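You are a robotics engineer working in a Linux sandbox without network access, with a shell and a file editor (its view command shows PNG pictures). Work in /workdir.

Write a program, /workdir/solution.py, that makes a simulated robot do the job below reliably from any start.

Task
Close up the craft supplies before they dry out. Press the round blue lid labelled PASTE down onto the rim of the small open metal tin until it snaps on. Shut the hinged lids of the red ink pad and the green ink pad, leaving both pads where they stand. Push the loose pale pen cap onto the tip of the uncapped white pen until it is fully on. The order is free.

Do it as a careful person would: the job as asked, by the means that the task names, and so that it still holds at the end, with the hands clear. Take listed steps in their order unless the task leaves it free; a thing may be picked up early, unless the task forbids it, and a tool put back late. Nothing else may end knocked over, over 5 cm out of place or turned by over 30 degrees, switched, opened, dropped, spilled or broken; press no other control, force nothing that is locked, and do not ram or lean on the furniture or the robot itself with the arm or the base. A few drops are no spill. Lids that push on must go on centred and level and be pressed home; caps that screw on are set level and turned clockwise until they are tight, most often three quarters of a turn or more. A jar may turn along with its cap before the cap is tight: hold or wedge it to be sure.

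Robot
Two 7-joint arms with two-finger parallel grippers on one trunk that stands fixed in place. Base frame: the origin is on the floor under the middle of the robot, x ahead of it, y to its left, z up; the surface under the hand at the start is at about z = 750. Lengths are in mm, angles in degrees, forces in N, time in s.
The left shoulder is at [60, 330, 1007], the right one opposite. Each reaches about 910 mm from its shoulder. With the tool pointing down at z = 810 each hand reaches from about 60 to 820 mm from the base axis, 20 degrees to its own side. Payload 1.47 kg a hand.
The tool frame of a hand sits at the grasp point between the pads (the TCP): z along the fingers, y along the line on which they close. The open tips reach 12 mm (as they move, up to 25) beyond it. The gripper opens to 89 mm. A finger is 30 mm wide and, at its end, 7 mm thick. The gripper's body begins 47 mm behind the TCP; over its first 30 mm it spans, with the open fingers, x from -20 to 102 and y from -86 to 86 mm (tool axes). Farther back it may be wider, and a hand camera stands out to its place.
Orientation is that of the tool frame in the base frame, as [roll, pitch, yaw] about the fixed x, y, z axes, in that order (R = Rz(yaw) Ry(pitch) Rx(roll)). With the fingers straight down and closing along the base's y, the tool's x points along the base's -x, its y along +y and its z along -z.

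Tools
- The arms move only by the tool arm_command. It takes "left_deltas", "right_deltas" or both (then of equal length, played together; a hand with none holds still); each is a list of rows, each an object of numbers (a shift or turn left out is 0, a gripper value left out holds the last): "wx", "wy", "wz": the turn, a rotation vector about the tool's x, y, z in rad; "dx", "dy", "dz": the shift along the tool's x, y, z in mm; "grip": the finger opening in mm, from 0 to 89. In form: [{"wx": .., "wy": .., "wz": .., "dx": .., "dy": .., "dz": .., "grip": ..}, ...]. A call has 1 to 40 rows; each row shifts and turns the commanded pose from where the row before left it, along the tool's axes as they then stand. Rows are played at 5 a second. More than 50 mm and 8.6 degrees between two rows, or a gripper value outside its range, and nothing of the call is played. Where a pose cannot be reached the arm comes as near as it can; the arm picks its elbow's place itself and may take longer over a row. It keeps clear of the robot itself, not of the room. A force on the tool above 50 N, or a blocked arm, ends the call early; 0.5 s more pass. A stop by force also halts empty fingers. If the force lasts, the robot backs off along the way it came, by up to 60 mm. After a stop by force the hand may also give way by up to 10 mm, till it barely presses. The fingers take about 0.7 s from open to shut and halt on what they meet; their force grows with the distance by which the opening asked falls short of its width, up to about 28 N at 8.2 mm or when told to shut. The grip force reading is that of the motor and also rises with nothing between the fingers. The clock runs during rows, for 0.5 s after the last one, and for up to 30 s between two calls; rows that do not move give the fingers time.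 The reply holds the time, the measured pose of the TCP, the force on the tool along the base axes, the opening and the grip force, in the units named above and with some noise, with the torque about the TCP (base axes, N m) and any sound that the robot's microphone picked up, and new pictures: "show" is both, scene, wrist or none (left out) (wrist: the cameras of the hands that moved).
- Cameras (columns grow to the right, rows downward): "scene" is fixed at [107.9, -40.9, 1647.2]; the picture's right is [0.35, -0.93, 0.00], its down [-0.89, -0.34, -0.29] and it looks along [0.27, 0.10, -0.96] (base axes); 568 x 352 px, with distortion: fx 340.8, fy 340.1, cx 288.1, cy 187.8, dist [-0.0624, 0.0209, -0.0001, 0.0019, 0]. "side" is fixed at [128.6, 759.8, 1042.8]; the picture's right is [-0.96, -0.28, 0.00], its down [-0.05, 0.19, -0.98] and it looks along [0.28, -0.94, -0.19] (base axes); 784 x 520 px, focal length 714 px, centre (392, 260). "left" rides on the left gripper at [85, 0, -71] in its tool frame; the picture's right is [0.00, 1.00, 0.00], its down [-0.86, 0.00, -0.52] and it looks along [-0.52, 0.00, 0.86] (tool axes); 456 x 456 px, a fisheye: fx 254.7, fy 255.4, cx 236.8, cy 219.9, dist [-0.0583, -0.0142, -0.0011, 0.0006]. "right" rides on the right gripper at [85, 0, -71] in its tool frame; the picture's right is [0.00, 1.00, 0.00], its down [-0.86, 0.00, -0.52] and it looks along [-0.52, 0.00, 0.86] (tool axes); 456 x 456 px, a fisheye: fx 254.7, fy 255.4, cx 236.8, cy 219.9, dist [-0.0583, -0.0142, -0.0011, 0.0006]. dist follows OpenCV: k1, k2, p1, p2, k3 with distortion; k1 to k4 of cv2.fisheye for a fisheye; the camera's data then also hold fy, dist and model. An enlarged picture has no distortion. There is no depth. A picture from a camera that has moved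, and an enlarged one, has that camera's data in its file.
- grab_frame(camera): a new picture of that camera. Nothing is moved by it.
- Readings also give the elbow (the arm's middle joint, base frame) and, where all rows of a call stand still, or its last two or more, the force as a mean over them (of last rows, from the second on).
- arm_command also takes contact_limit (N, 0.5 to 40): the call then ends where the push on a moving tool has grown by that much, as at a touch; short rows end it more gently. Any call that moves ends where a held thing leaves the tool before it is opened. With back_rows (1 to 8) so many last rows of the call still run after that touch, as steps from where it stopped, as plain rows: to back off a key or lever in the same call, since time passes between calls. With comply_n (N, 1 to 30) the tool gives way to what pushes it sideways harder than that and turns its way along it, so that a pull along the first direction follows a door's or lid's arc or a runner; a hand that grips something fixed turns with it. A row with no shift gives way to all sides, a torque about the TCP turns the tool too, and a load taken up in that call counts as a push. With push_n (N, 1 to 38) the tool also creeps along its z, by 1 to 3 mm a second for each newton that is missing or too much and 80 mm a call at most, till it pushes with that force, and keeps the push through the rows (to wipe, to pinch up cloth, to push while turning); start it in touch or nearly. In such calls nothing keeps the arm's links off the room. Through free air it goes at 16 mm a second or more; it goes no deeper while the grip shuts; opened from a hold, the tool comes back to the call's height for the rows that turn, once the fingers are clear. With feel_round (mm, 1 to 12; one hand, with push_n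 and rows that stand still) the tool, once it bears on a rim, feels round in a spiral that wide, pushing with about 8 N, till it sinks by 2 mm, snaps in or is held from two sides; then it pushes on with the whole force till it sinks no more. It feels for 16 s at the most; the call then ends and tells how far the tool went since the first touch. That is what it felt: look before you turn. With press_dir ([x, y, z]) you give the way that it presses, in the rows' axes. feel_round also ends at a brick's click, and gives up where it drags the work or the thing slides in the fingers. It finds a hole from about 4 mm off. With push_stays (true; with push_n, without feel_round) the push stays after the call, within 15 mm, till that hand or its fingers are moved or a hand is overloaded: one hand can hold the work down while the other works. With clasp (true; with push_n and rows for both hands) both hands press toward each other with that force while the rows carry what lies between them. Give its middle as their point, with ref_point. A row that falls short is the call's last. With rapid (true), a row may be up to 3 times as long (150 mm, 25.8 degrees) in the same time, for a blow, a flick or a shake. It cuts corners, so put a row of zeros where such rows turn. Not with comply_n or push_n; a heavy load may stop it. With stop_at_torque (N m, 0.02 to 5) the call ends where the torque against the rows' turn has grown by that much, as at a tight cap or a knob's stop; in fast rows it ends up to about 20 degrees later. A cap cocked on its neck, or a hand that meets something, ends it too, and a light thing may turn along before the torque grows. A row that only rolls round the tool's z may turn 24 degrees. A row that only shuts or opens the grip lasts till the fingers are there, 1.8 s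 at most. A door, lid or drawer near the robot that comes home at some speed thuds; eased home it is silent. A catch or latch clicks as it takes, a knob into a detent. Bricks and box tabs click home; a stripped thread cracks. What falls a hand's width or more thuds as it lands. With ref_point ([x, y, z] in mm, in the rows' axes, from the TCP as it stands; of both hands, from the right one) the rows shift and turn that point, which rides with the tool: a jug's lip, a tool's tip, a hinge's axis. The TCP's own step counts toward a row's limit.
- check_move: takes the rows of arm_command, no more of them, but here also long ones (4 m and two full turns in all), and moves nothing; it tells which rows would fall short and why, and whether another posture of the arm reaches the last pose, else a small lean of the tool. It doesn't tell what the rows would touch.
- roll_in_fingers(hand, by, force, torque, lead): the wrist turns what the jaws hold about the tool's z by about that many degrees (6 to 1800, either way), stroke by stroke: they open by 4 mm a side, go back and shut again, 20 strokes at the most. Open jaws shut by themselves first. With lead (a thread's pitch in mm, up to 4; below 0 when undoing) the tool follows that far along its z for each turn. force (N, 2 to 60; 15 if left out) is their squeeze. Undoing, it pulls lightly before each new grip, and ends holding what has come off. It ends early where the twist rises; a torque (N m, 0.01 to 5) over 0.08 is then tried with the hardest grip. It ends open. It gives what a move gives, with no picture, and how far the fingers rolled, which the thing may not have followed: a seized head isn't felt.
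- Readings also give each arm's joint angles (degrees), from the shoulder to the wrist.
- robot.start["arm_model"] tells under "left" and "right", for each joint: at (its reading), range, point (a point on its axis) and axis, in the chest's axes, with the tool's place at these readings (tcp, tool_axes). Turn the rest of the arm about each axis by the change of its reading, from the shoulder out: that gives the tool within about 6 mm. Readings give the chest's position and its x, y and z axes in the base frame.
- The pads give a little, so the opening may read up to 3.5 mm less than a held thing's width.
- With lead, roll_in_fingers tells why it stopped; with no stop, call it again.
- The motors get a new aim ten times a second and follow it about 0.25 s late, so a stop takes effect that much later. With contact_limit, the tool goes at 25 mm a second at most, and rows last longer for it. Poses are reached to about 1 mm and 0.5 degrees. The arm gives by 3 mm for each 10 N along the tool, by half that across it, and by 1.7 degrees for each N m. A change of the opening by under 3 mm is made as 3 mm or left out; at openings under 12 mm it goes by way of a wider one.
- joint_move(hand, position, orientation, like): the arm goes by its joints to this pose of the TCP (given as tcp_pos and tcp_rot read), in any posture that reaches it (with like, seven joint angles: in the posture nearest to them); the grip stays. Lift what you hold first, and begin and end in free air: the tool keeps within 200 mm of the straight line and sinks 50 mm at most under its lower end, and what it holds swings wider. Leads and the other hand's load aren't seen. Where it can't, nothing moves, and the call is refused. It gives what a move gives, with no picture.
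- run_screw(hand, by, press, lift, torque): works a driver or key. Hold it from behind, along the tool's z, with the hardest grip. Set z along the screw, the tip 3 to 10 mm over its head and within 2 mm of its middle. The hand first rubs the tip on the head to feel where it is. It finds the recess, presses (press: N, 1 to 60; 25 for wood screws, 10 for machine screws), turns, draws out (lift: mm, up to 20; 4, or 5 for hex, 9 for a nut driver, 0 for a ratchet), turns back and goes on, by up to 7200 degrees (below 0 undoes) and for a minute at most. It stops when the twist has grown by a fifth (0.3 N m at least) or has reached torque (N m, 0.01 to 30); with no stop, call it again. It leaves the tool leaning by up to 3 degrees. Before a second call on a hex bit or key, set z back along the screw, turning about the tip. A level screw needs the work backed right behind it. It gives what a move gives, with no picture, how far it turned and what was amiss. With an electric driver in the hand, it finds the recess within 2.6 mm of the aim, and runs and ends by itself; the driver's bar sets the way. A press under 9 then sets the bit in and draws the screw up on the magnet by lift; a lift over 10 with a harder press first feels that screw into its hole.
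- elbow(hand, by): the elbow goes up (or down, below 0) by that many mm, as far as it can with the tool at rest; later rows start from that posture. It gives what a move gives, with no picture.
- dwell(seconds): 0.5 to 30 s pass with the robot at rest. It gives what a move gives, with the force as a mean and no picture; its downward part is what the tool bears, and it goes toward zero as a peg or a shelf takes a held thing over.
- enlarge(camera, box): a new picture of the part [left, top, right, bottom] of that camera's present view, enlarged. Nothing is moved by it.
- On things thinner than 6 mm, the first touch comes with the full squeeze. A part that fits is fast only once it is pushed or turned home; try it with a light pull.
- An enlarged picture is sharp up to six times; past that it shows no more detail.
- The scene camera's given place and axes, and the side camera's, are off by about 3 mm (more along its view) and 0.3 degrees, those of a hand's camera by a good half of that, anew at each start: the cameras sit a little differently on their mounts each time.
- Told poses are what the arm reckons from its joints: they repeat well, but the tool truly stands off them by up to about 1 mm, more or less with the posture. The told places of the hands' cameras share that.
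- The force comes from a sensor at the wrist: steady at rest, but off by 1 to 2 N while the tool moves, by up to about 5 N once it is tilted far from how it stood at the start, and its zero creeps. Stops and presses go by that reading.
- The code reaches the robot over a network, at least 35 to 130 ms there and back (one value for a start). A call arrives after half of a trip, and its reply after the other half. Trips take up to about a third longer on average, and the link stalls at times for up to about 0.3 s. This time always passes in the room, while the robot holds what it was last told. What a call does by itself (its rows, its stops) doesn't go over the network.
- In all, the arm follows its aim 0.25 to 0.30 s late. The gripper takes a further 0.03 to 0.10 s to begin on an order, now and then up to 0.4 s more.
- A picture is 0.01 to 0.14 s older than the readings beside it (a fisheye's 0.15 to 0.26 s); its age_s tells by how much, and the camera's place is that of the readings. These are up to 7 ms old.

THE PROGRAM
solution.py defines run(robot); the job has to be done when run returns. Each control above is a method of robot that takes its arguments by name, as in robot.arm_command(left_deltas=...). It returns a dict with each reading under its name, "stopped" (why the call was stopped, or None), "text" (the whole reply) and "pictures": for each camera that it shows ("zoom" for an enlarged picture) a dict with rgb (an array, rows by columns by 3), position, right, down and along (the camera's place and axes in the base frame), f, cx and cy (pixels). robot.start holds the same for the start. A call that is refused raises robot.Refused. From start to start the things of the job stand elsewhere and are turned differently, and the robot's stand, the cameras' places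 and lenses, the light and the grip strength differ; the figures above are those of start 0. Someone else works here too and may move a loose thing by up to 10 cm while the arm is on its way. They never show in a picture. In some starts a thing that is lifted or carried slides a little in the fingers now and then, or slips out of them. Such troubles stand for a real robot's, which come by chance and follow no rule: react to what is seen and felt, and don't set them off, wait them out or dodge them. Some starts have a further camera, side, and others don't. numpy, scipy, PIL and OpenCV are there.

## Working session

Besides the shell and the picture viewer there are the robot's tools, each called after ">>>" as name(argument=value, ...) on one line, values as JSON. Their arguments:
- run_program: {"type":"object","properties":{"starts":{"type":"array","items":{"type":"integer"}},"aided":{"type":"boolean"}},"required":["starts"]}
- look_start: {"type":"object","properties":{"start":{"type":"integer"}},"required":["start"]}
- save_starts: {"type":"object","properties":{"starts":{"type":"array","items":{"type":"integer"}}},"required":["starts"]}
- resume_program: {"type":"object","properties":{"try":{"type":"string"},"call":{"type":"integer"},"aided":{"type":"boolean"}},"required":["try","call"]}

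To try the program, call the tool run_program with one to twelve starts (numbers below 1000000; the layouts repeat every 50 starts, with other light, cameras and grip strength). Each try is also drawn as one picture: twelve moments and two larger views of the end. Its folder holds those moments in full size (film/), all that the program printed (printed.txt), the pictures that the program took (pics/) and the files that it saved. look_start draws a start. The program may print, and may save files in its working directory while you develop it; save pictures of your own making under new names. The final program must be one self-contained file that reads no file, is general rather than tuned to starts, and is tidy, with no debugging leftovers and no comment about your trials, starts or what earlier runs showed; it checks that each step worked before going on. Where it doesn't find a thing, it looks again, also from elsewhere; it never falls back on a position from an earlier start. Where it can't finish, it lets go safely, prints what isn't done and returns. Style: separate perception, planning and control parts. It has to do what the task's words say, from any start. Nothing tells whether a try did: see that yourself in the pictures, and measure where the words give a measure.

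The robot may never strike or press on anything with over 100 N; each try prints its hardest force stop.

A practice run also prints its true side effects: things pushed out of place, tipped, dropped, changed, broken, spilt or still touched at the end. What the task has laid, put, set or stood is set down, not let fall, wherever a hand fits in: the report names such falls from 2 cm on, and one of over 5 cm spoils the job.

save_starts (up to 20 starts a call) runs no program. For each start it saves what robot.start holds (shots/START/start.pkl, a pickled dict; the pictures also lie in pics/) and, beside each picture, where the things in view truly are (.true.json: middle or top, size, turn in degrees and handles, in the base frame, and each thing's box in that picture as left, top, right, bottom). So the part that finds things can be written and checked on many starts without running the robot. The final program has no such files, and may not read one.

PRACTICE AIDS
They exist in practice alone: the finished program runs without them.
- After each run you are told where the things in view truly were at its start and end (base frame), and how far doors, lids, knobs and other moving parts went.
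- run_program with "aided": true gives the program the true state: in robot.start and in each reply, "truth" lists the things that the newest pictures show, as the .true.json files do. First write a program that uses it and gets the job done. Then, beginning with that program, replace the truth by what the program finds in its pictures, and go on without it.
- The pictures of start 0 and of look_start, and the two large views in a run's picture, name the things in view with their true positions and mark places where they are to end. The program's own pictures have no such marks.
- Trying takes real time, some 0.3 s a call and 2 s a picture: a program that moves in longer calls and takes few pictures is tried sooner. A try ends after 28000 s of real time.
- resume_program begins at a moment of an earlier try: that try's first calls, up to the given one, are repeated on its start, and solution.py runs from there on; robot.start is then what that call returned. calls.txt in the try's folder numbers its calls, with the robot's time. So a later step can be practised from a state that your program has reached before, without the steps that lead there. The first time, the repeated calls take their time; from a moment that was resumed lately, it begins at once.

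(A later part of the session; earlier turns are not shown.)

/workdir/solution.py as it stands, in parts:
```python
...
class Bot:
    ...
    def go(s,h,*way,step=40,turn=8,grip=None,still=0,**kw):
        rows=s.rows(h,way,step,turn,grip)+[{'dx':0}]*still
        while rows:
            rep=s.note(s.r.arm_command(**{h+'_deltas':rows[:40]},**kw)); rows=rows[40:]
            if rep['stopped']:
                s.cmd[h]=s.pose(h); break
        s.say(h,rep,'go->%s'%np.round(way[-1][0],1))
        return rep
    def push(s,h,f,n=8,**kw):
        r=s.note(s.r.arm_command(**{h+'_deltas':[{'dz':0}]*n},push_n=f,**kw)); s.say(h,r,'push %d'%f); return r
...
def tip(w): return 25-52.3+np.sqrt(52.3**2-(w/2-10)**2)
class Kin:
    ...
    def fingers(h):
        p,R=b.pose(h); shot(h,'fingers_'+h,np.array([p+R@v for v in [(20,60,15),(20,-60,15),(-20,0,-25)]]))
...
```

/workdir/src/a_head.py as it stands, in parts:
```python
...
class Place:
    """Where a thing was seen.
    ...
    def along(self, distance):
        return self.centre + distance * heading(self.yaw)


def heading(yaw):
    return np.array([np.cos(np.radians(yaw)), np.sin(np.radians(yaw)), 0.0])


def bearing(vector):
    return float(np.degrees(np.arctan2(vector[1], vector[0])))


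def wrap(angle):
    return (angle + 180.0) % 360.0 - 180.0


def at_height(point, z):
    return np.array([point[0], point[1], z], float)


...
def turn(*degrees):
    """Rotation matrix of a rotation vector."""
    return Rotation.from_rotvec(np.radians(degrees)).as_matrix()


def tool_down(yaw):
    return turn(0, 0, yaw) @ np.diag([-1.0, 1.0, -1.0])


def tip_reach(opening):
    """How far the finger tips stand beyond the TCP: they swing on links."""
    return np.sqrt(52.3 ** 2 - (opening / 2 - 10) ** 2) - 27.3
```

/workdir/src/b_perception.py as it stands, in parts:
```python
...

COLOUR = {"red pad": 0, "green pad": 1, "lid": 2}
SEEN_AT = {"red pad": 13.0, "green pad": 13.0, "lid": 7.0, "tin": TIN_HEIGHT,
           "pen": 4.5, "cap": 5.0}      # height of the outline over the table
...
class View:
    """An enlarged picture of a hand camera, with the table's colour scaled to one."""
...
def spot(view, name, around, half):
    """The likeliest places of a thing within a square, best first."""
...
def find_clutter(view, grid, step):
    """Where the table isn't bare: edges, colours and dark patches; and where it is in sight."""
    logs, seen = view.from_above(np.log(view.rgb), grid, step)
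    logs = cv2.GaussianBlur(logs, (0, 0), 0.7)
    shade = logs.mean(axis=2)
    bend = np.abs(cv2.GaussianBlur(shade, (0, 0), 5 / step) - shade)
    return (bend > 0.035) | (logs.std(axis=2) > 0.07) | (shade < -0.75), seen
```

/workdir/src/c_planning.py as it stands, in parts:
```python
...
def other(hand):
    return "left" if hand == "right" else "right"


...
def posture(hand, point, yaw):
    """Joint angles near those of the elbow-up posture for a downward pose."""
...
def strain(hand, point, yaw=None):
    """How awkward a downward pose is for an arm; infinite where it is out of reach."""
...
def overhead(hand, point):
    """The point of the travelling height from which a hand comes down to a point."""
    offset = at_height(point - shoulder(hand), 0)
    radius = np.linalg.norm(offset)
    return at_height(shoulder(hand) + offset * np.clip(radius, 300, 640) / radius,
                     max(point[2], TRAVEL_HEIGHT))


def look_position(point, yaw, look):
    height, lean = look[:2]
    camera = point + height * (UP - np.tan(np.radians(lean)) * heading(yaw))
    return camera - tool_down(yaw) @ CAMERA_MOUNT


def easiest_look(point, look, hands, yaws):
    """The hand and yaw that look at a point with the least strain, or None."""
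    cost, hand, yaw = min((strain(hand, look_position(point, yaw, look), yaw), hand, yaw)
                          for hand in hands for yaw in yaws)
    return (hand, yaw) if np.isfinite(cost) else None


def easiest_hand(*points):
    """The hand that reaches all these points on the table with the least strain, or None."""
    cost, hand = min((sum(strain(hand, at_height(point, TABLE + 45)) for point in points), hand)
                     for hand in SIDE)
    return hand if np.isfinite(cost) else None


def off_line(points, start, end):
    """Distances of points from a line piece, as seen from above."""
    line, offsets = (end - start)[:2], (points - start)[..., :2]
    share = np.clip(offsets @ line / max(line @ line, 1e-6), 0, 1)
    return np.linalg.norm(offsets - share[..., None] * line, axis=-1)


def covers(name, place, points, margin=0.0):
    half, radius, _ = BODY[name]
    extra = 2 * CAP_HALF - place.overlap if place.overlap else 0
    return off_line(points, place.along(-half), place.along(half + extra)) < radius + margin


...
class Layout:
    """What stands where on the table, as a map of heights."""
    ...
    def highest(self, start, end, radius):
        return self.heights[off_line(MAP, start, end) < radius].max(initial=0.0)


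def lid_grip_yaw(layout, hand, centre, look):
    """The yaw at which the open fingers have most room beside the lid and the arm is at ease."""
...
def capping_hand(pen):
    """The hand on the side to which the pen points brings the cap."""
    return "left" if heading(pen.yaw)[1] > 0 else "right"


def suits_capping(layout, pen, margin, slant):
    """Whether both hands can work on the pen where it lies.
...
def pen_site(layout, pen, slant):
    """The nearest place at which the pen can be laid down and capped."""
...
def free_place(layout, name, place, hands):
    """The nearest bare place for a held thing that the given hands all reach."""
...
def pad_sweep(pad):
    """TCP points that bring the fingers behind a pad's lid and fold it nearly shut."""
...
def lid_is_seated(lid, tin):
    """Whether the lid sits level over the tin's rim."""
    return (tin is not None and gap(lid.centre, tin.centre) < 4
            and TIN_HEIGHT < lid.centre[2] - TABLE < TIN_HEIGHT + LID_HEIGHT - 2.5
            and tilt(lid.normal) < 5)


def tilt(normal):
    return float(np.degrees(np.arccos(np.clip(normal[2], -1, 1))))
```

View /tmp/m.png

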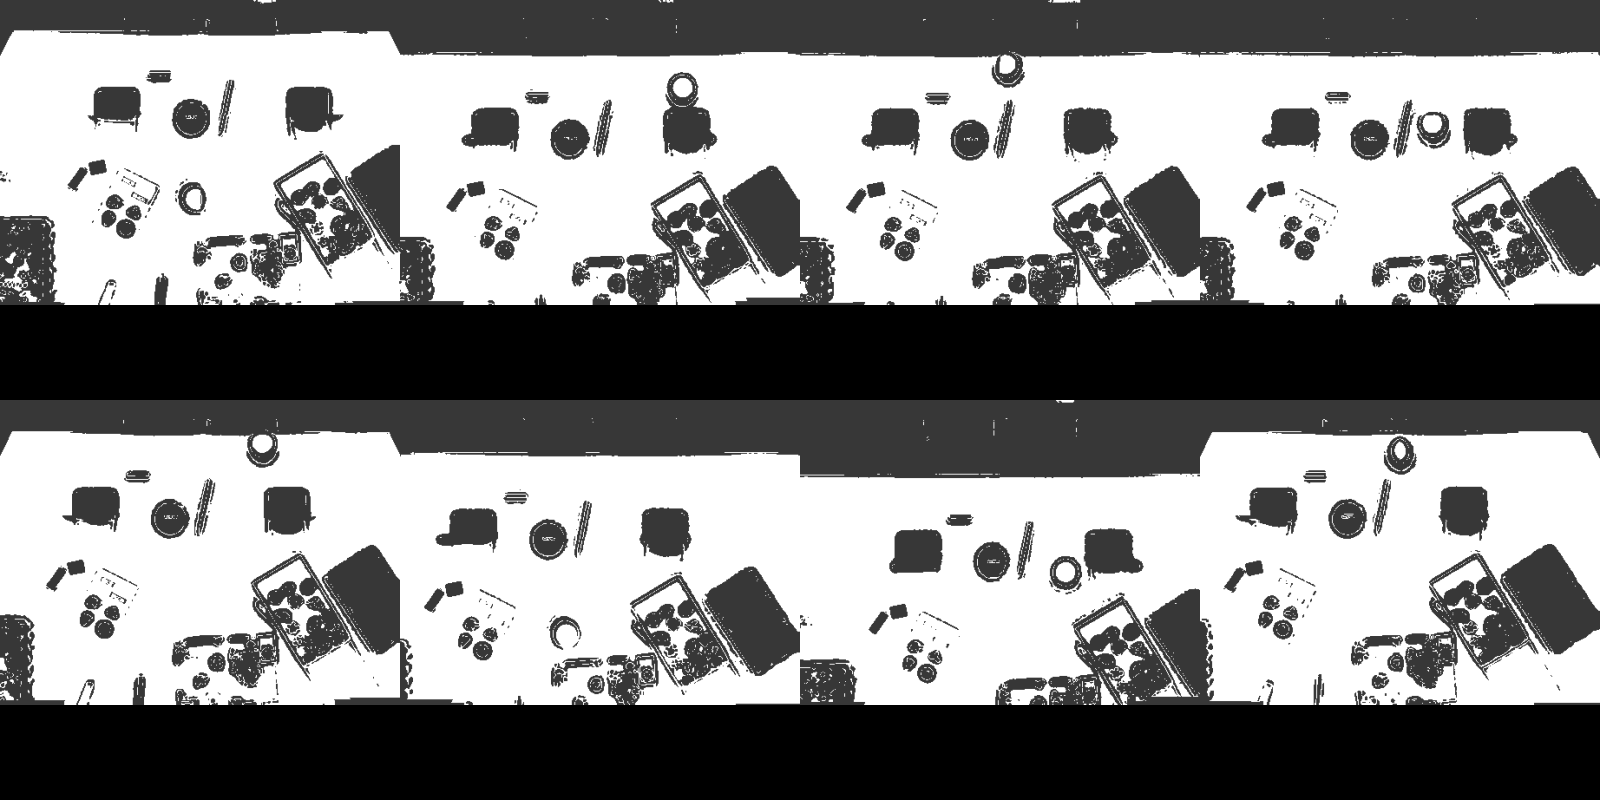

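```bash
cd /workdir; sed -i 's/(0, 0), 5 \/ step) - shade)/(0, 0), 3.5 \/ step) - shade)/; s/(bend > 0.035)/(bend > 0.022)/' src/b_perception.py
cat > src/d_control.py <<'E'

# --------------------------------------------------------------------------------------
# Control
# --------------------------------------------------------------------------------------

class Setback(Exception):
    """Something went otherwise than planned; the step starts over from a fresh look."""


class Rig:
    """The robot's controls, its latest readings and what it has heard."""

    def __init__(self, robot):
        self.robot = robot
        self.readings = robot.start
        self.sounds = []

    def call(self, control, **arguments):
        try:
            reply = getattr(self.robot, control)(**arguments)
        except self.robot.Refused as refusal:
            raise Setback(f"{control} was refused: {refusal}") from refusal
        if "left_tcp_pos" in reply:
            self.readings = reply
        self.sounds += re.findall(r"heard: (.*)", reply["text"])
        return reply

    def heard_latch(self):
        return any("snap" in sound or "click" in sound for sound in self.sounds)


class Hand:
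    """One arm with its gripper and camera."""

    def __init__(self, rig, name):
        self.rig = rig
        self.name = name
        self.mount = None
        self.holding = None
        self.parked = False

    def reading(self, key):
        return np.array(self.rig.readings[f"{self.name}_{key}"], float)

    @property
    def position(self):
        return self.reading("tcp_pos")

    @property
    def axes(self):
        return Rotation.from_euler("xyz", self.reading("tcp_rot"), degrees=True).as_matrix()

    @property
    def yaw(self):
        return bearing(-self.axes[:, 0])

    @property
    def force(self):
        return self.reading("force")

    @property
    def opening(self):
        return float(self.reading("grip_width"))

    def play(self, rows, **options):
        """Play rows; returns why they were stopped, or None."""
        self.parked = False
        for first in range(0, len(rows), 40):
            reply = self.rig.call("arm_command", **{f"{self.name}_deltas": rows[first:first + 40]}, **options)
            if reply["stopped"]:
                return reply["stopped"]
        return None

    def rows_through(self, points, axes=None, step=40.0):
        """Rows from the present pose through some points, turned to the axes by the first."""
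        position, present, rows = self.position, self.axes, []
        spin = Rotation.from_matrix(np.eye(3) if axes is None else present.T @ axes).as_rotvec()
        for point in points:
            count = int(max(np.linalg.norm(point - position) / step, np.degrees(np.linalg.norm(spin)) / 8)) + 1
            for _ in range(count):
                rows.append(row(present.T @ (point - position) / count, spin / count))
                present = present @ Rotation.from_rotvec(spin / count).as_matrix()
            position, spin = point, np.zeros(3)
        return rows

    def move(self, *points, axes=None, step=40.0, **options):
        """Go through some points in free air and come to rest at the last."""
        stopped = self.play(self.rows_through(points, axes, step) + [row()], **options)
        if stopped or np.linalg.norm(self.position - points[-1]) > 5:
            raise Setback(f"the {self.name} hand didn't get through: {stopped or 'out of reach'}")

    def shift(self, vector, step=10.0, **options):
        """Shift the commanded pose, whatever the tool bears on; returns why it stopped, or None."""
        return self.play(self.rows_through([self.position + vector], step=step) + [row()], **options)

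    def rise(self, z, step=30.0):
        for _ in range(3):
            if self.position[2] > z - 2 or not self.shift((z - self.position[2]) * UP, step):
                return

    def grip(self, opening):
        if abs(self.opening - opening) > 1.5:
            self.play([{"grip": float(opening)}])

    def turn_to(self, yaw, step=20.0):
        """Roll to a yaw on the spot, the way round that the wrist allows."""
        roll = self.reading("joint angles")[6]
        angle = min(wrap(yaw - self.yaw) + np.array([0, 360, -360]),
                    key=lambda a: abs(a) + 100 * max(0, abs(roll + SIDE[self.name] * a) - 185))
        count = int(abs(angle) / step) + 1
        if abs(angle) > 6 and self.play([row(spin=(0, 0, -np.radians(angle) / count))] * count + [row()]):
            raise Setback(f"the {self.name} hand was stopped while turning")

    def travel(self, point, yaw):
        """Bring the empty hand to a downward pose, high over the things if it is far."""
        axes = tool_down(yaw)
        if gap(point, self.position) > 120 or abs(wrap(yaw - self.yaw)) > 25:
            self.lift_clear()
            above = overhead(self.name, point)
            self.parked = False
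            self.rig.call("joint_move", hand=self.name, position=above.tolist(),
                          orientation=Rotation.from_matrix(axes).as_euler("xyz", degrees=True).tolist(),
                          like=[float(angle) for angle in posture(self.name, above, yaw)])
        else:
            self.rise(min(point[2], TABLE + 110))
        if point[2] < TABLE + 100:
            self.move(at_height(point, TABLE + 100), point, axes=axes)
        else:
            self.move(point, axes=axes)

    def lift_clear(self):
        if self.position[2] < TRAVEL_HEIGHT - 5:
            self.rise(TABLE + 100)
            self.move(overhead(self.name, self.position), step=45)

    def park(self):
        if not self.parked:
            self.travel(np.array([380.0, 400.0 * SIDE[self.name], 960.0]), 180 + 20 * SIDE[self.name])
            self.parked = True

    def touch_down(self, expected):
        """Sink until something bears the tool; returns the TCP's height there, or None."""
        free = self.force
        for z, step, limit in [(expected + 7, 5.0, 4.0)] + 3 * [(expected - 6, 1.2, 2.5)]:
            if self.position[2] > z + 1:
                stopped = self.shift((z - self.position[2]) * UP, step, contact_limit=limit)
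                if stopped and self.bears(free):
                    return self.position[2]
        return None

    def bears(self, free):
        if (self.force - free)[2] < 1.2:
            self.shift(-0.5 * UP)
        return (self.force - free)[2] >= 1.2

    def press(self, free):
        """From a touch, press harder step by step until a latch is heard, and a little beyond."""
        start = self.position
        for _ in range(30):
            load, latched = (self.force - free)[2], self.rig.heard_latch()
            if load > 41 or self.position[2] < start[2] - 25:
                break
            drift = np.clip(at_height(start - self.position, 0), -1, 1)
            if self.shift(0.6 * drift - 1.2 * UP) or latched:
                break
        load = (self.force - free)[2]
        self.shift((max(load, 0) * 0.35 + 3) * UP, step=3)
        return load

    def picture(self, points):
        """An enlarged picture of the hand's camera that holds these points, given in tool axes."""
        lens = self.rig.robot.start["pictures"][self.name]
        rays = (points - CAMERA_MOUNT) @ CAMERA_AXES
        rays[:, 2] = np.maximum(rays[:, 2], 1.0)
        matrix = np.array([[lens["f"], 0, lens["cx"]], [0, lens["fy"], lens["cy"]], [0, 0, 1]])
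        pixels = cv2.fisheye.distortPoints((rays[:, :2] / rays[:, 2:])[:, None], matrix,
                                           np.array(lens["dist"], float))[:, 0]
        pixels = pixels.clip(0, np.array(lens["rgb"].shape[1::-1]) - 1)
        box = [int(value) for value in (*pixels.min(axis=0), *pixels.max(axis=0))]
        return self.rig.call("enlarge", camera=self.name, box=box)["pictures"]["zoom"]

    def calibrate(self):
        """Find where the camera sits from its picture of the open fingers."""
        if self.mount is None and self.opening > OPEN - 2:
            picture = self.picture(np.array([(20, 60, 15), (20, -60, 15), (-20, 0, -25)], float))
            view = View(picture, np.zeros(3), np.eye(3), CAMERA_MOUNT, self.opening)
            self.mount = fit_camera_mount(view, self.opening)

    def view(self, centre, half_length, half_width):
        """A view of the surroundings of a point from where the hand stands."""
        self.calibrate()
        spread = np.array([(half_length, 0, 0), (-half_length, 0, 0), (0, half_width, 0), (0, -half_width, 0)])
        picture = self.picture((centre - self.position) @ self.axes + spread)
        mount = CAMERA_MOUNT if self.mount is None else self.mount
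        return View(picture, self.position, self.axes, mount, self.opening)


def row(shift=(0, 0, 0), spin=(0, 0, 0)):
    return dict(zip(("dx", "dy", "dz", "wx", "wy", "wz"), map(float, (*shift, *spin))))


class Eyes:
    """Keeps track of where the things are, and moves the hands to look for them."""

    def __init__(self, hands):
        self.hands = hands
        self.places = {}
        self.leads = {name: [] for name in SEEN_AT}
        self.clutter = np.ones(MAP.shape[:2], bool)
        self.capped_yaw = None

    def take(self, hand):
        """A hand to work with, the other one being out of its way."""
        self.hands[other(hand)].park()
        return self.hands[hand]

    def look(self, point, look, hands, yaws):
        choice = easiest_look(point, look, hands, yaws) or easiest_look(point, look, SIDE, range(-180, 180, 30))
        if choice is None:
            return None
        hand = self.take(choice[0])
        hand.travel(look_position(point, choice[1], look), choice[1])
        hand.grip(OPEN)
        return hand.view(point, *look[2:])

    def survey(self, names, aside=False):
        """Look over the whole table for some things, and map what else lies on it."""
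        nearest, leads = np.full(MAP.shape[:2], np.inf), {name: [] for name in names}
        for x, y in SURVEY_TILES:
            hand = "left" if y > 0 or (y == 0 and aside) else "right"
            tile = np.array([x - 30.0 * aside, y, TABLE])
            view = self.look(tile, WIDE_LOOK, [hand], [-90 * SIDE[hand] if aside else 180])
            for name in names:
                leads[name] += spot(view, name, tile + SEEN_AT[name] * UP, 190)
            clutter, seen = find_clutter(view, MAP, MAP_STEP)
            distance = np.where(seen, off_line(MAP, tile, tile), np.inf)
            self.clutter = np.where(distance < nearest, clutter, self.clutter)
            nearest = np.minimum(nearest, distance)
        for name in sorted(names, key=lambda name: name == "cap"):
            self.leads[name] = self.ranked(name, leads[name])
            if self.leads[name] and name not in self.places:
                self.note(name, self.leads[name].pop(0))
        for name, place in self.places.items():
            self.note(name, place)

    def ranked(self, name, leads):
        """The best few distinct leads that are in reach and aren't another known thing."""
        others = [(key, place) for key, place in self.places.items()
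                  if key != name and (key, name) in (("pen", "cap"), ("cap", "pen"))]
        kept = []
        for lead in sorted(leads, key=lambda lead: -lead.score):
            if (easiest_hand(lead.centre) and all(gap(lead.centre, k.centre) > 30 for k in kept)
                    and not any(covers(key, place, lead.centre, 3) for key, place in others)):
                kept.append(lead)
        return kept[:3]

    def note(self, name, place):
        self.places[name] = place
        if name in BODY:
            self.clutter &= ~covers(name, place, MAP, 26 if name == "tin" else 16)

    def layout(self, *without):
        return Layout(self.clutter, {name: place for name, place in self.places.items()
                                     if name in BODY and name not in without})

    def guesses(self, name):
        """Where to look for a thing: where it was, then around there, then everywhere."""
        if name in self.places:
            last = self.places[name]
            yield last
            around = at_height(last.centre, TABLE + SEEN_AT[name])
            view = self.look(around, WIDE_LOOK, SIDE, range(-180, 180, 45))
            if view:
                yield from self.ranked(name, spot(view, name, around, 170))[:2]
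        yield from self.leads[name]
        for aside in (False, True):
            self.survey([name], aside)
            yield from [self.places[name]] * (name in self.places) + self.leads[name]

    def locate(self, name, viewpoint):
        """Find a thing and measure it from close by.

        viewpoint(place) gives the hands and yaws from which a thing there is to be seen.
        """
        for guess in self.guesses(name):
            for _ in range(4):
                hands, yaws = viewpoint(guess)
                middle = guess.along(CAP_HALF - guess.overlap / 2) if guess.overlap else guess.centre
                view = self.look(middle, CLOSE_LOOK[name], hands, yaws)
                found = view and measure(view, name, middle, self.capped_yaw)
                if not found:
                    break
                self.note(name, found)
                swung = name in ("pen", "cap") and abs(wrap(found.yaw - guess.yaw)) > 20
                if gap(found.centre, guess.centre) < 20 and not swung:
                    return found
                guess = found
        raise Setback(f"the {name} wasn't found")

E
cat > src/e_job.py <<'E'

class Job:
    """The four things to close, each tried until it is seen and heard to be closed."""

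    ATTEMPTS = 7
    GRIP = {                            # opening to come down with, width, tips' height
        "lid": (OPEN, 2 * LID_RADIUS + 1, 1.6), "pen": (22.0, 8.8, 1.2), "cap": (22.0, 9.8, 1.2)}

    def __init__(self, robot):
        self.rig = Rig(robot)
        self.hands = {name: Hand(self.rig, name) for name in SIDE}
        self.eyes = Eyes(self.hands)
        self.slant = 9.0

    def run(self):
        steps = {"shutting the green ink pad": lambda: self.shut_pad("green pad"),
                 "shutting the red ink pad": lambda: self.shut_pad("red pad"),
                 "closing the paste tin": self.close_tin,
                 "capping the pen": self.cap_pen}
        self.attempt("looking over the table", lambda: self.eyes.survey(list(SEEN_AT)))
        undone = [title for title, step in steps.items() if not self.attempt(title, step)]
        for hand in self.hands.values():
            self.attempt("clearing the hands", hand.park)
        print("Not done: " + ", ".join(undone) if undone else "Everything is closed.")

    def attempt(self, title, step):
        self.rig.sounds.clear()
        for _ in range(self.ATTEMPTS):
            try:
                step()
                return True
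            except Setback as setback:
                print(f"While {title}: {setback}.")
                self.let_go()
        return False

    def let_go(self):
        """Set down whatever is held and lift both hands clear."""
        for hand in sorted(self.hands.values(), key=lambda hand: hand.holding is not None):
            for action in (self.set_aside, self.release, Hand.lift_clear):
                try:
                    action(hand)
                except Setback as setback:
                    print(f"While letting go: {setback}.")

    # Picking up and setting down

    def grasp(self, hand, name, point, yaw):
        """Grip a thing that lies on the table, the finger tips just clear of it."""
        opening, width, height = self.GRIP[name]
        floor = TABLE + tip_reach(opening)
        hand.travel(at_height(point, floor + 38), yaw)
        hand.grip(opening)
        touch = hand.touch_down(floor)
        if touch is None or touch > floor + 4:
            raise Setback(f"the fingers didn't come down beside the {name}")
        hand.move(at_height(point, touch + tip_reach(width) - tip_reach(opening) + height), axes=tool_down(yaw))
        self.close_on(hand, name)

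    def close_on(self, hand, name):
        hand.grip(0)
        hand.holding = name
        self.check_hold(hand)

    def holds(self, hand):
        return hand.holding is not None and abs(hand.opening - self.GRIP[hand.holding][1]) < 3

    def check_hold(self, hand):
        name = hand.holding
        if not self.holds(hand):
            hand.holding = None
            self.eyes.places[name] = Place(at_height(hand.position, TABLE + SEEN_AT[name]), hand.yaw)
            raise Setback(f"the {name} isn't in the fingers")

    def carry(self, hand, point, yaw, height=0.0):
        """Carry the held thing over a point, no higher than what lies on the way calls for."""
        name = hand.holding
        sweep = {"lid": 60, "pen": PEN_HALF + 8, "cap": CAP_HOLD + 8}[name]
        top = self.eyes.layout(name).highest(hand.position, point, sweep)
        z = TABLE + max(top + 7, height) + tip_reach(hand.opening) + 1.5
        try:
            hand.move(at_height(hand.position, max(z, hand.position[2])), step=10)
            hand.turn_to(yaw, step=12)
            hand.move(at_height(point, hand.position[2]), axes=tool_down(yaw), step=20)
        finally:
            self.check_hold(hand)

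    def set_down(self, hand, place):
        """Carry the held thing to a bare place, lay it there and let go."""
        name = hand.holding
        self.carry(hand, place.centre, place.yaw)
        hand.touch_down(TABLE + tip_reach(hand.opening) + 1.5)
        self.release(hand)
        self.eyes.note(name, replace(place, centre=at_height(place.centre, TABLE + SEEN_AT[name])))

    def set_aside(self, hand, hands=()):
        if self.holds(hand) and hand.position[2] > TABLE + tip_reach(hand.opening) + 5 or hands:
            here = Place(hand.position, hand.yaw)
            place = free_place(self.eyes.layout(hand.holding), hand.holding, here, [hand.name, *hands])
            self.set_down(hand, place or here)

    def release(self, hand):
        if hand.holding:
            if self.holds(hand) and hand.position[2] > TABLE + tip_reach(hand.opening) + 5:
                hand.touch_down(hand.position[2] - 30)
            hand.grip(min(OPEN, hand.opening + 12))
            hand.holding = None
        hand.rise(TABLE + 70, step=15)

    # The ink pads

    def shut_pad(self, name):
        def viewpoint(place):
            return SIDE, range(-180, 180, 30)

        pad = self.eyes.locate(name, viewpoint)
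        hand = self.eyes.take(easiest_hand(pad.centre))
        yaw = min((pad.yaw, pad.yaw + 180), key=lambda yaw: strain(hand.name, pad.centre, yaw))
        front = pad.along(-16 if pad.opening > 20 else 0)
        path = pad_sweep(pad) if pad.opening > 20 else [at_height(front, TABLE + 75)]
        hand.travel(at_height(path[0], TABLE + 115), yaw)
        hand.grip(30)
        hand.move(*path, step=8, contact_limit=25)
        hand.move(at_height(front, hand.position[2] + 8), step=10)
        shut = TABLE + PAD_HINGE_HEIGHT + PAD_LID_THICKNESS + tip_reach(30)
        free = hand.force
        if hand.touch_down(shut) is None:
            raise Setback(f"the {name} wasn't under the fingers")
        load = hand.press(free)
        pad = self.eyes.locate(name, viewpoint)
        if pad.opening > 20 or not (self.rig.heard_latch() or load > 38):
            raise Setback(f"the {name} hasn't latched")

    # The paste tin

    def close_tin(self):
        places = self.eyes.places
        if not ("tin" in places and "lid" in places and gap(places["lid"].centre, places["tin"].centre) < 65):
            self.eyes.locate("tin", lambda place: (SIDE, range(-180, 180, 30)))
        lid = self.locate_lid()
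        if not lid_is_seated(lid, places["tin"]):
            self.put_lid_on(lid)
            lid = self.locate_lid()
            if not lid_is_seated(lid, places["tin"]):
                raise Setback("the lid doesn't sit on the tin")
        hand = self.eyes.take(easiest_hand(lid.centre))
        hand.travel(lid.centre + 50 * UP, lid_grip_yaw(self.eyes.layout("lid", "tin"), hand.name, lid.centre, CLOSE_LOOK["lid"]))
        hand.grip(0)
        free = hand.force
        touch = hand.touch_down(lid.centre[2] + tip_reach(0))
        if touch is None:
            raise Setback("the tin wasn't under the fingers")
        load = hand.press(free)
        lid = self.eyes.locate("lid", self.lid_viewpoint)
        places["tin"] = replace(places["tin"], centre=at_height(lid.centre, TABLE + TIN_HEIGHT))
        if not (lid_is_seated(lid, places["tin"]) and (self.rig.heard_latch() or load > 38)):
            raise Setback("the lid hasn't snapped on")

    def lid_viewpoint(self, lid):
        hand = easiest_hand(lid.centre, self.eyes.places["tin"].centre) or easiest_hand(lid.centre) or "right"
        on_tin = gap(lid.centre, self.eyes.places["tin"].centre) < 20
        layout = self.eyes.layout("lid", "tin" if on_tin else "lid")
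        return [hand], [lid_grip_yaw(layout, hand, lid.centre, CLOSE_LOOK["lid"])]

    def locate_lid(self):
        return self.eyes.locate("lid", self.lid_viewpoint)

    def put_lid_on(self, lid):
        tin = self.eyes.places["tin"]
        (name,), (yaw,) = self.lid_viewpoint(lid)
        hand = self.eyes.take(name)
        if lid.centre[2] < TABLE + LID_HEIGHT + 4 and tilt(lid.normal) < 6:
            self.grasp(hand, "lid", lid.centre, yaw)
        else:
            self.grasp_propped_lid(hand, lid, yaw)
        if not np.isfinite(strain(hand.name, at_height(tin.centre, TABLE + 45))):
            self.set_aside(hand, [other(hand.name)])
            raise Setback("the lid had to be passed to the other hand")

        clear = TIN_HEIGHT + 8
        look = (clear + tip_reach(hand.opening) - CAMERA_MOUNT[2] - TIN_HEIGHT, 2)
        yaw = lid_grip_yaw(self.eyes.layout("lid", "tin"), hand.name, tin.centre, look)
        self.carry(hand, look_position(tin.centre, yaw, look), yaw, clear)
        tin = measure(hand.view(tin.centre, 42, 45), "tin", tin.centre)
        if tin is None:
            raise Setback("the tin isn't where it was")
        self.eyes.note("tin", tin)
        self.carry(hand, tin.centre, yaw, clear)
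        self.centre_lid(hand, tin)
        hand.touch_down(hand.position[2] - 12)
        self.check_hold(hand)
        hand.shift(-1.5 * UP)
        hand.grip(min(OPEN, hand.opening + 12))
        hand.holding = None
        self.eyes.note("lid", Place(tin.centre + 4.5 * UP))

    def grasp_propped_lid(self, hand, lid, yaw):
        """Grip a lid that lies on something else, across the axis about which it leans."""
        if tilt(lid.normal) > 4:
            slope = bearing(lid.normal)
            yaw = min((slope, slope + 180), key=lambda yaw: strain(hand.name, lid.centre, yaw))
        z = max(lid.centre[2] - LID_HEIGHT, TABLE) + tip_reach(2 * LID_RADIUS) + 1.5
        hand.travel(at_height(lid.centre, z + 35), yaw)
        hand.grip(OPEN)
        hand.move(at_height(lid.centre, z), step=3, contact_limit=5)
        self.close_on(hand, "lid")

    def centre_lid(self, hand, tin):
        """Bring the lid, as it is seen to sit in the fingers, level and centred just over the rim."""
        goal = tin.centre + (LID_HEIGHT + 5) * UP
        for _ in range(3):
            held = hand.position + (tip_reach(hand.opening) + 1.6 - LID_HEIGHT) * hand.axes[:, 2]
            lid = measure_lid(hand.view(held, 48, 48), Place(held))
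            self.check_hold(hand)
            if lid is None or tilt(lid.normal) > 15:
                raise Setback("the lid has slid in the fingers")
            if gap(lid.centre, goal) < 1 and tilt(lid.normal) < 2.5 and lid.centre[2] < goal[2] + 2:
                return
            level = turn(*np.cross(lid.normal, UP) * np.degrees(1) * (tilt(lid.normal) >= 2.5))
            hand.move(goal + level @ (hand.position - lid.centre), axes=level @ hand.axes, step=4)

    # The pen

    def locate_pen(self):
        return self.eyes.locate("pen", lambda pen: ([capping_hand(pen)], [pen.yaw + 180]))

    def cap_pen(self):
        pen = self.locate_pen()
        if pen.overlap >= CAP_HOME - 3 and self.rig.heard_latch():
            return
        if not suits_capping(self.eyes.layout("pen", "cap"), pen, 3, self.slant):
            pen = self.make_room(pen)
        worker = self.eyes.take(capping_hand(pen))
        helper = self.hands[other(worker.name)]
        if pen.overlap:
            self.grasp(worker, "cap", pen.along(PEN_HALF - pen.overlap + CAP_HOLD), pen.yaw + 180)
        else:
            self.bring_cap(worker, pen)
        self.back_pen(helper, pen)
        self.eyes.capped_yaw = pen.yaw
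        load = self.push_cap_on(worker, helper, pen)
        self.release(helper)
        self.release(worker)
        pen = self.locate_pen()
        if pen.overlap < CAP_HOME - 4 or not (self.rig.heard_latch() or load > 35):
            raise Setback("the cap isn't fully on")

    def make_room(self, pen):
        """Lay the pen where both hands can get at it."""
        layout = self.eyes.layout("pen", "cap" if pen.overlap else "pen")
        site = pen_site(layout, pen, self.slant + 8)
        if site is None:
            raise Setback("there is no room to cap the pen")
        hand = self.eyes.take(easiest_hand(pen.centre, site.centre))
        flip = min((0, 180), key=lambda flip: sum(
            strain(hand.name, at_height(place.centre, TABLE + 45), place.yaw + flip) for place in (pen, site)))
        self.grasp(hand, "pen", pen.centre, pen.yaw + flip)
        self.set_down(hand, replace(site, yaw=site.yaw + flip))
        self.eyes.note("pen", site)
        pen = self.locate_pen()
        if not suits_capping(self.eyes.layout("pen", "cap"), pen, 3, self.slant):
            raise Setback("the pen didn't stay where it was laid")
        return pen

    def bring_cap(self, worker, pen):
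        """Fetch the cap and hold it on the table, its mouth before the pen's tip."""
        def viewpoint(cap):
            return [easiest_hand(cap.centre) if strain(worker.name, cap.centre) > 40 else worker.name], [cap.yaw]

        cap = self.eyes.locate("cap", viewpoint)
        hand = self.eyes.take(viewpoint(cap)[0][0])
        self.grasp(hand, "cap", cap.along(CAP_HALF - CAP_HOLD), cap.yaw)
        if hand is not worker:
            self.set_aside(hand, [worker.name])
            raise Setback("the cap had to be passed to the other hand")
        picked = worker.position[2]
        start = pen.along(PEN_HALF + 6 + CAP_HOLD)
        self.carry(worker, start, pen.yaw + 180)
        touch = worker.touch_down(picked)
        self.check_hold(worker)
        self.eyes.note("cap", Place(at_height(pen.along(PEN_HALF + 6 + CAP_HALF), TABLE + SEEN_AT["cap"]), pen.yaw + 180))
        if touch is None or touch > picked + 2.5:
            raise Setback("the cap doesn't lie flat in the fingers")
        worker.move(at_height(start, touch + 0.8), axes=tool_down(pen.yaw + 180))

    def back_pen(self, helper, pen):
        """Check that the pen hasn't been moved, and set the shut fingers behind it."""
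        helper.travel(at_height(pen.along(-BACKSTOP - 25), TABLE + 150), pen.yaw)
        helper.grip(OPEN)
        if not pen.overlap:
            seen = measure(helper.view(pen.centre, 80, 30), "pen", pen.centre)
            if seen is None or gap(seen.centre, pen.centre) > 5 or abs(wrap(seen.yaw - pen.yaw)) > 3:
                raise Setback("the pen isn't where it was")
        helper.grip(0)
        floor = TABLE + tip_reach(0)
        helper.move(at_height(pen.along(-BACKSTOP - 8), floor + 38))
        touch = helper.touch_down(floor)
        if touch is None or touch > floor + 4:
            raise Setback("the fingers didn't come down behind the pen")
        helper.move(at_height(helper.position, touch + 1), at_height(pen.along(-BACKSTOP), touch + 1), step=4)

    def push_cap_on(self, worker, helper, pen):
        """Slide the cap on against the backing hand, rocking it where it catches; returns the push."""
        ahead, free, rocked = -heading(pen.yaw), helper.force, 0

        def load():
            return (helper.force - free) @ ahead

        def overlap():
            return PEN_HALF + BACKSTOP + CAP_HOLD - (helper.position - worker.position) @ ahead

        self.rig.sounds.clear()
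        try:
            for _ in range(60):
                if not self.holds(worker) or overlap() > CAP_HOME + 14 or load() > 36:
                    break
                if self.rig.heard_latch():
                    worker.shift(2 * ahead)
                    break
                if load() > 3 and overlap() < 30:
                    rocked += 1
                    if rocked > 5:
                        break
                    self.rock_cap(worker)
                    continue
                before = worker.position
                if worker.shift(3 * ahead, step=2):
                    break
                if (worker.position - before) @ ahead < 0.3 and load() < 3:
                    self.slant += 12
                    break
            return load()
        finally:
            helper.shift((max(load(), 0) / 1.5 + 6) * ahead, step=4)
            worker.shift(np.zeros(3))

    @staticmethod
    def rock_cap(worker):
        """Swing the cap in a half cone about its mouth, so that the pen's neck finds the bore."""
        swings = np.radians([(0, 0), (3, 0), (6, 0), (4, 4), (0, 6), (-4, 4), (-6, 0), (-3, 0), (0, 0)])
        poses = Rotation.from_rotvec([(0, pitch, yaw) for yaw, pitch in swings])
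        rows = [row(spin=(poses[i].inv() * poses[i + 1]).as_rotvec()) for i in range(len(swings) - 1)]
        worker.play(rows + [row(), row()], ref_point=[-CAP_HOLD, 0.0, 20.0])


def run(robot):
    Job(robot).run()
E
cat > dev/wrap.py <<'E'


# ---- development logging
import pickle as _pk, time as _t, sys as _sys, traceback as _tb
_call=Rig.call; _log={'n':0,'truth':{}}
def _who():
    f=_sys._getframe(2); names=[]
    while f and len(names)<9:
        n=f.f_code.co_name
        if n not in ('play','<lambda>','attempt','run','call','_logged','picture'): names.append(n)
        if n=='attempt': break
        f=f.f_back
    return '<'.join(names[:4])
def _logged(self,control,**a):
    _log['n']+=1
    try: r=_call(self,control,**a)
    except Setback as e:
        print('#%d REFUSED'%_log['n'],control,str(e)[:300]); raise
    for t in r.get('truth',[]) or []:
        if isinstance(t,dict): _log['truth'][t['name']]=t
    if 'left_tcp_pos' in r:
        h=a.get('hand') or ('left' if 'left_deltas' in a else 'right'); H=Hand(self,h)
        extra=[l for l in r['text'].split('\n') if l and not l.startswith(('left_','right_','chest','clock','truth','right joints','left joints'))]
        e=' | '.join(extra); e='CONTACT' if 'changed by as much' in e and 'heard' not in e else e.replace("the force on the tool changed by as much as was asked; the commanded pose now lies on the row's line, as far along as the tool got",'CONTACT')
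        o=Hand(self,other(h))
        print('#%d %.0fs %s %-34s %s y%.1f F%s w%.1f%s%s %s'%(_log['n'],r['clock'],h[0].upper(),_who(),H.position.tolist(),H.yaw,H.force.tolist(),H.opening,' q%s'%H.reading('joint angles').round().astype(int).tolist() if control=='joint_move' else '',' oF%s'%o.force.tolist() if o.position[2]<800 else '',e[:260]))
    return r
Rig.call=_logged
_V=View.__init__
def _vinit(self,picture,*a):
    _V(self,picture,*a); self.n=_log['n']; _pk.dump((picture,*a),open('v%03d.pkl'%self.n,'wb'))
View.__init__=_vinit
_TN={'tin':'paste tin','lid':'paste tin lid','pen':'white pen','cap':'white pen cap','red pad':'red ink pad','green pad':'green ink pad'}
def _show(p): return p and '%s y%.1f s%.2f o%.0f ov%.0f n%s'%(p.centre.round(1).tolist(),p.yaw,p.score,p.opening,p.overlap,np.degrees(p.normal[:2]).round(1).tolist())
def _tr(name):
    t=_log['truth'].get(_TN[name]); return ' T%s y%s t%s'%(t['centre'],t.get('yaw'),t.get('tilt')) if t else ''
_m=measure
def measure(view,name,expected,*a):
    p=_m(view,name,expected,*a); print('   v%03d MEASURE'%view.n,name,expected.round().tolist(),'->',_show(p),_tr(name)); return p
_ml=measure_lid
def measure_lid(view,guess):
    p=_ml(view,guess)
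    if _sys._getframe(1).f_code.co_name=='centre_lid': print('   v%03d HELD'%view.n,guess.centre.round(1).tolist(),_show(p),_tr('lid'))
    return p
_rk=Eyes.ranked
def _ranked(self,name,leads):
    k=_rk(self,name,leads); print('   LEADS',name,[(p.centre[:2].round().tolist(),round(p.score,2)) for p in k]); return k
Eyes.ranked=_ranked
_fc=fit_camera_mount
def fit_camera_mount(v,o):
    m=_fc(v,o); print('   MOUNT',m); return m
_run=run
def run(robot):
    t=_t.time()
    try: _run(robot)
    except Exception: _tb.print_exc(file=_sys.stdout)
    print('END real %.0fs calls %d'%(_t.time()-t,_log['n']))
E
cat > dev/build.sh <<'E'
#!/bin/sh
cd /workdir; cat src/[a-e]_*.py "$@" > solution.py; python3 -m py_compile solution.py; wc -l solution.py
E
chmod +x dev/build.sh; dev/build.sh dev/wrap.py; python3 -m pyflakes solution.py 2>&1 | head
```

```text
1354 solution.py
python3.13: No module named pyflakes
```

>>> run_program(starts=[1], aided=true)

```text
start 1: the program ran to its end; ended at 448 s after 335 calls; force stops 0; side effects: none; picture: runs/014_start1/film.png
truly, at the start (base frame, mm): paste tin middle [351.0, 189.0, 761.0], turned -42.0 degrees; lid of the red ink pad middle [479.0, 200.0, 789.0], turned to 95.0 degrees (shut 0.0, open 125.0); lid of the green ink pad middle [478.0, -240.0, 789.0], turned to 95.0 degrees (shut 0.0, open 125.0); white pen middle [446.0, 7.0, 754.0], turned -102.0 degrees; leaf sticker middle [630.0, 201.0, 771.0], its own corners [[623.0, 214.0, 771.0], [623.0, 197.0, 770.0], [637.0, 187.0, 771.0], [636.0, 204.0, 771.0]], 100% lying open; orange flower sticker middle [627.0, 244.0, 771.0], its own corners [[614.0, 252.0, 771.0], [612.0, 239.0, 771.0], [638.0, 235.0, 771.0], [636.0, 254.0, 771.0]],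 100% lying open; pink flower sticker middle [649.0, 175.0, 771.0], its own corners [[641.0, 188.0, 771.0], [637.0, 168.0, 770.0], [657.0, 163.0, 771.0], [660.0, 183.0, 771.0]], 100% lying open; red ink pad middle [440.0, 200.0, 756.0], turned -90.0 degrees; amber flower sticker middle [658.0, 217.0, 771.0], its own corners [[648.0, 229.0, 771.0], [646.0, 208.0, 771.0], [672.0, 211.0, 772.0], [669.0, 226.0, 772.0]], 100% lying open; olive sprig sticker middle [663.0, 259.0, 772.0], its own corners [[655.0, 273.0, 772.0], [653.0, 244.0, 772.0], [670.0, 248.0, 772.0], [674.0, 273.0, 772.0]], 100% lying open; leaf sticker middle [688.0, 190.0, 772.0], its own corners [[682.0, 199.0, 772.0], [681.0, 176.0, 771.0], [693.0, 182.0, 772.0], [694.0, 203.0, 772.0]], 100% lying open; green ink pad middle [440.0, -240.0, 756.0], turned -90.0 degrees; flower sticker book middle [684.0, 234.0, 761.0], turned -59.0 degrees; green elastic of the sticker book middle [691.0, 152.0, 755.0], its own corners [[665.0, 142.0, 751.0], [669.0, 130.0, 751.0], [684.0, 138.0, 752.0], [728.0, 183.0, 759.0]], 61% lying open; mint flower sticker middle [714.0, 212.0, 772.0], its own corners [[708.0, 224.0, 772.0], [706.0, 201.0, 772.0], [724.0, 203.0, 772.0], [723.0, 221.0, 773.0]], 100% lying open; scrap of backing paper middle [585.0, -285.0, 751.0], its own corners [[565.0, -269.0, 752.0], [573.0, -308.0, 752.0], [605.0, -301.0, 751.0], [596.0, -262.0, 751.0]], 100% lying open
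truly, at the end (base frame, mm): paste tin middle [351.0, 187.0, 761.0], turned -43.0 degrees; lid of the red ink pad middle [439.0, 200.0, 765.0], turned to -0.0 degrees (shut 0.0, open 125.0); lid of the green ink pad middle [438.0, -240.0, 765.0], turned to -0.0 degrees (shut 0.0, open 125.0); white pen middle [446.0, 7.0, 754.0], turned -102.0 degrees; green ink pad middle [438.0, -240.0, 756.0], turned -89.0 degrees; paste tin lid middle [351.0, 187.0, 771.0], turned -110.0 degrees; red ink pad middle [439.0, 200.0, 756.0], turned -90.0 degrees; scrap of backing paper middle [585.0, -285.0, 751.0], its own corners [[565.0, -269.0, 752.0], [573.0, -308.0, 752.0], [605.0, -301.0, 751.0], [596.0, -262.0, 751.0]], 100% lying open; scrap of backing paper middle [610.0, -330.0, 751.0], its own corners [[594.0, -305.0, 752.0], [581.0, -323.0, 752.0], [626.0, -355.0, 753.0], [639.0, -337.0, 753.0]], 100% lying open; white pen cap middle [371.0, -145.0, 755.0], turned -180.0 degrees; cover of the dark sticker book middle [659.0, 397.0, 760.0], turned to -0.0 degrees (shut 0.0, open 183.0); dark sticker book middle [659.0, 396.0, 755.0], turned -57.0 degrees; orange flower sticker middle [627.0, 244.0, 771.0], its own corners [[614.0, 252.0, 771.0], [612.0, 239.0, 771.0], [638.0, 235.0, 771.0], [636.0, 254.0, 771.0]], 100% lying open; buy gifts sticker middle [617.0, -213.0, 753.0], its own corners [[616.0, -200.0, 753.0], [605.0, -229.0, 753.0], [618.0, -225.0, 753.0], [630.0, -196.0, 753.0]], 100% lying open; olive sprig sticker middle [663.0, 259.0, 772.0], its own corners [[655.0, 273.0, 772.0], [653.0, 244.0, 772.0], [670.0, 248.0, 772.0], [674.0, 273.0, 772.0]], 100% lying open; leaf sticker middle [630.0, 201.0, 771.0], its own corners [[623.0, 214.0, 771.0], [623.0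, 197.0, 770.0], [637.0, 187.0, 771.0], [636.0, 204.0, 771.0]], 100% lying open
truly, parts that move: lid of the red ink pad turns from 0 (shut) to 125 (open) degrees: 95 at the start, -0 to 95 on the way, -0 at the end; lid of the green ink pad turns from 0 (shut) to 125 (open) degrees: 95 at the start, -0 to 95 on the way, -0 at the end; cover of the dark sticker book turns from 0 (shut) to 183 (open) degrees: -0 at the start, -0 to -0 on the way, -0 at the end
1.8 
#314 421s R travel<look<locate<locate_pen      [430.5, 10.7, 930.2] y168.8 F[-0.1, 0.4, 0.0] w21.8 q[42, 8, 1, 113, 0, 59, 54] 
#315 422s R move<travel<look<locate            [429.1, 9.4, 897.8] y168.7 F[-0.4, 0.1, 0.0] w21.8 
#316 423s R grip<look<locate<locate_pen        [429.0, 9.2, 899.0] y168.7 F[0.2, 0.2, -0.1] w88.4 
   v317 MEASURE pen [445.0, 7.0, 754.0] -> [444.6, 6.7, 754.5] y-11.4 s0.72 o0 ov0 n[0.0, 0.0]  T[446.0, 7.0, 754.0] y-102.0 t90
#318 425s R move<lift_clear<travel<look        [428.7, 9.6, 929.1] y168.7 F[0.3, 0.3, 0.1] w88.4 
#319 427s R travel<look<locate<bring_cap       [370.3, -146.1, 930.2] y90.0 F[0.2, -0.2, -0.2] w88.4 q[28, -19, 2, 142, 1, 56, 120] 
#320 429s R move<travel<look<locate            [369.0, -144.6, 848.6] y90.0 F[0.4, 0.4, 0.1] w88.4 
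   v321 MEASURE cap [370.0, -146.0, 755.0] -> [369.8, -146.2, 755.0] y90.0 s0.71 o0 ov0 n[0.0, 0.0]  T[371.0, -145.0, 755.0] y-180.0 t90
#322 430s R move<travel<grasp<bring_cap        [370.2, -155.3, 812.8] y90.1 F[0.2, 0.1, 0.0] w88.4 
#323 432s R grip<grasp<bring_cap<cap_pen       [370.3, -155.2, 813.0] y90.1 F[0.2, 0.1, 0.0] w22.6 
#324 434s R shift<touch_down<grasp<bring_cap   [369.7, -155.3, 782.8] y90.1 F[0.2, 0.1, 0.1] w22.6 
#325 436s R shift<touch_down<grasp<bring_cap   [369.7, -155.1, 775.1] y90.1 F[0.1, 0.2, 0.2] w22.6 CONTACT
#326 437s R shift<bears<touch_down<grasp       [369.7, -155.1, 775.1] y90.1 F[0.1, 0.0, 0.0] w22.6 
#327 438s R shift<touch_down<grasp<bring_cap   [369.8, -155.0, 775.1] y90.1 F[0.2, 0.3, 0.2] w22.6 CONTACT
#328 439s R shift<bears<touch_down<grasp       [369.8, -155.1, 775.1] y90.1 F[0.2, 0.3, 0.1] w22.6 
#329 440s R shift<touch_down<grasp<bring_cap   [369.9, -155.0, 775.1] y90.1 F[0.2, 0.2, 0.0] w22.6 CONTACT
#330 441s R shift<bears<touch_down<grasp       [369.9, -155.1, 775.1] y90.1 F[0.1, 0.1, 0.2] w22.6 
While capping the pen: the fingers didn't come down beside the cap.
#331 442s R shift<rise<release<let_go          [369.7, -154.7, 819.5] y90.1 F[0.3, 0.2, 0.0] w22.6 
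#332 443s R shift<rise<lift_clear<let_go       [369.7, -154.6, 850.1] y90.1 F[0.3, 0.2, 0.0] w22.6 
#333 444s R move<lift_clear<let_go             [369.2, -154.2, 929.7] y90.1 F[0.2, 0.1, 0.0] w22.6 
#334 447s R travel<park                        [380.2, -399.8, 959.8] y159.7 F[0.2, 0.2, -0.2] w22.6 q[-12, -28, 0, 144, 0, 63, 8] 
#335 448s R move<travel<park                   [380.2, -399.8, 960.0] y160.2 F[0.4, 0.2, 0.0] w22.6 
Not done: capping the pen
END real 443s calls 335
```

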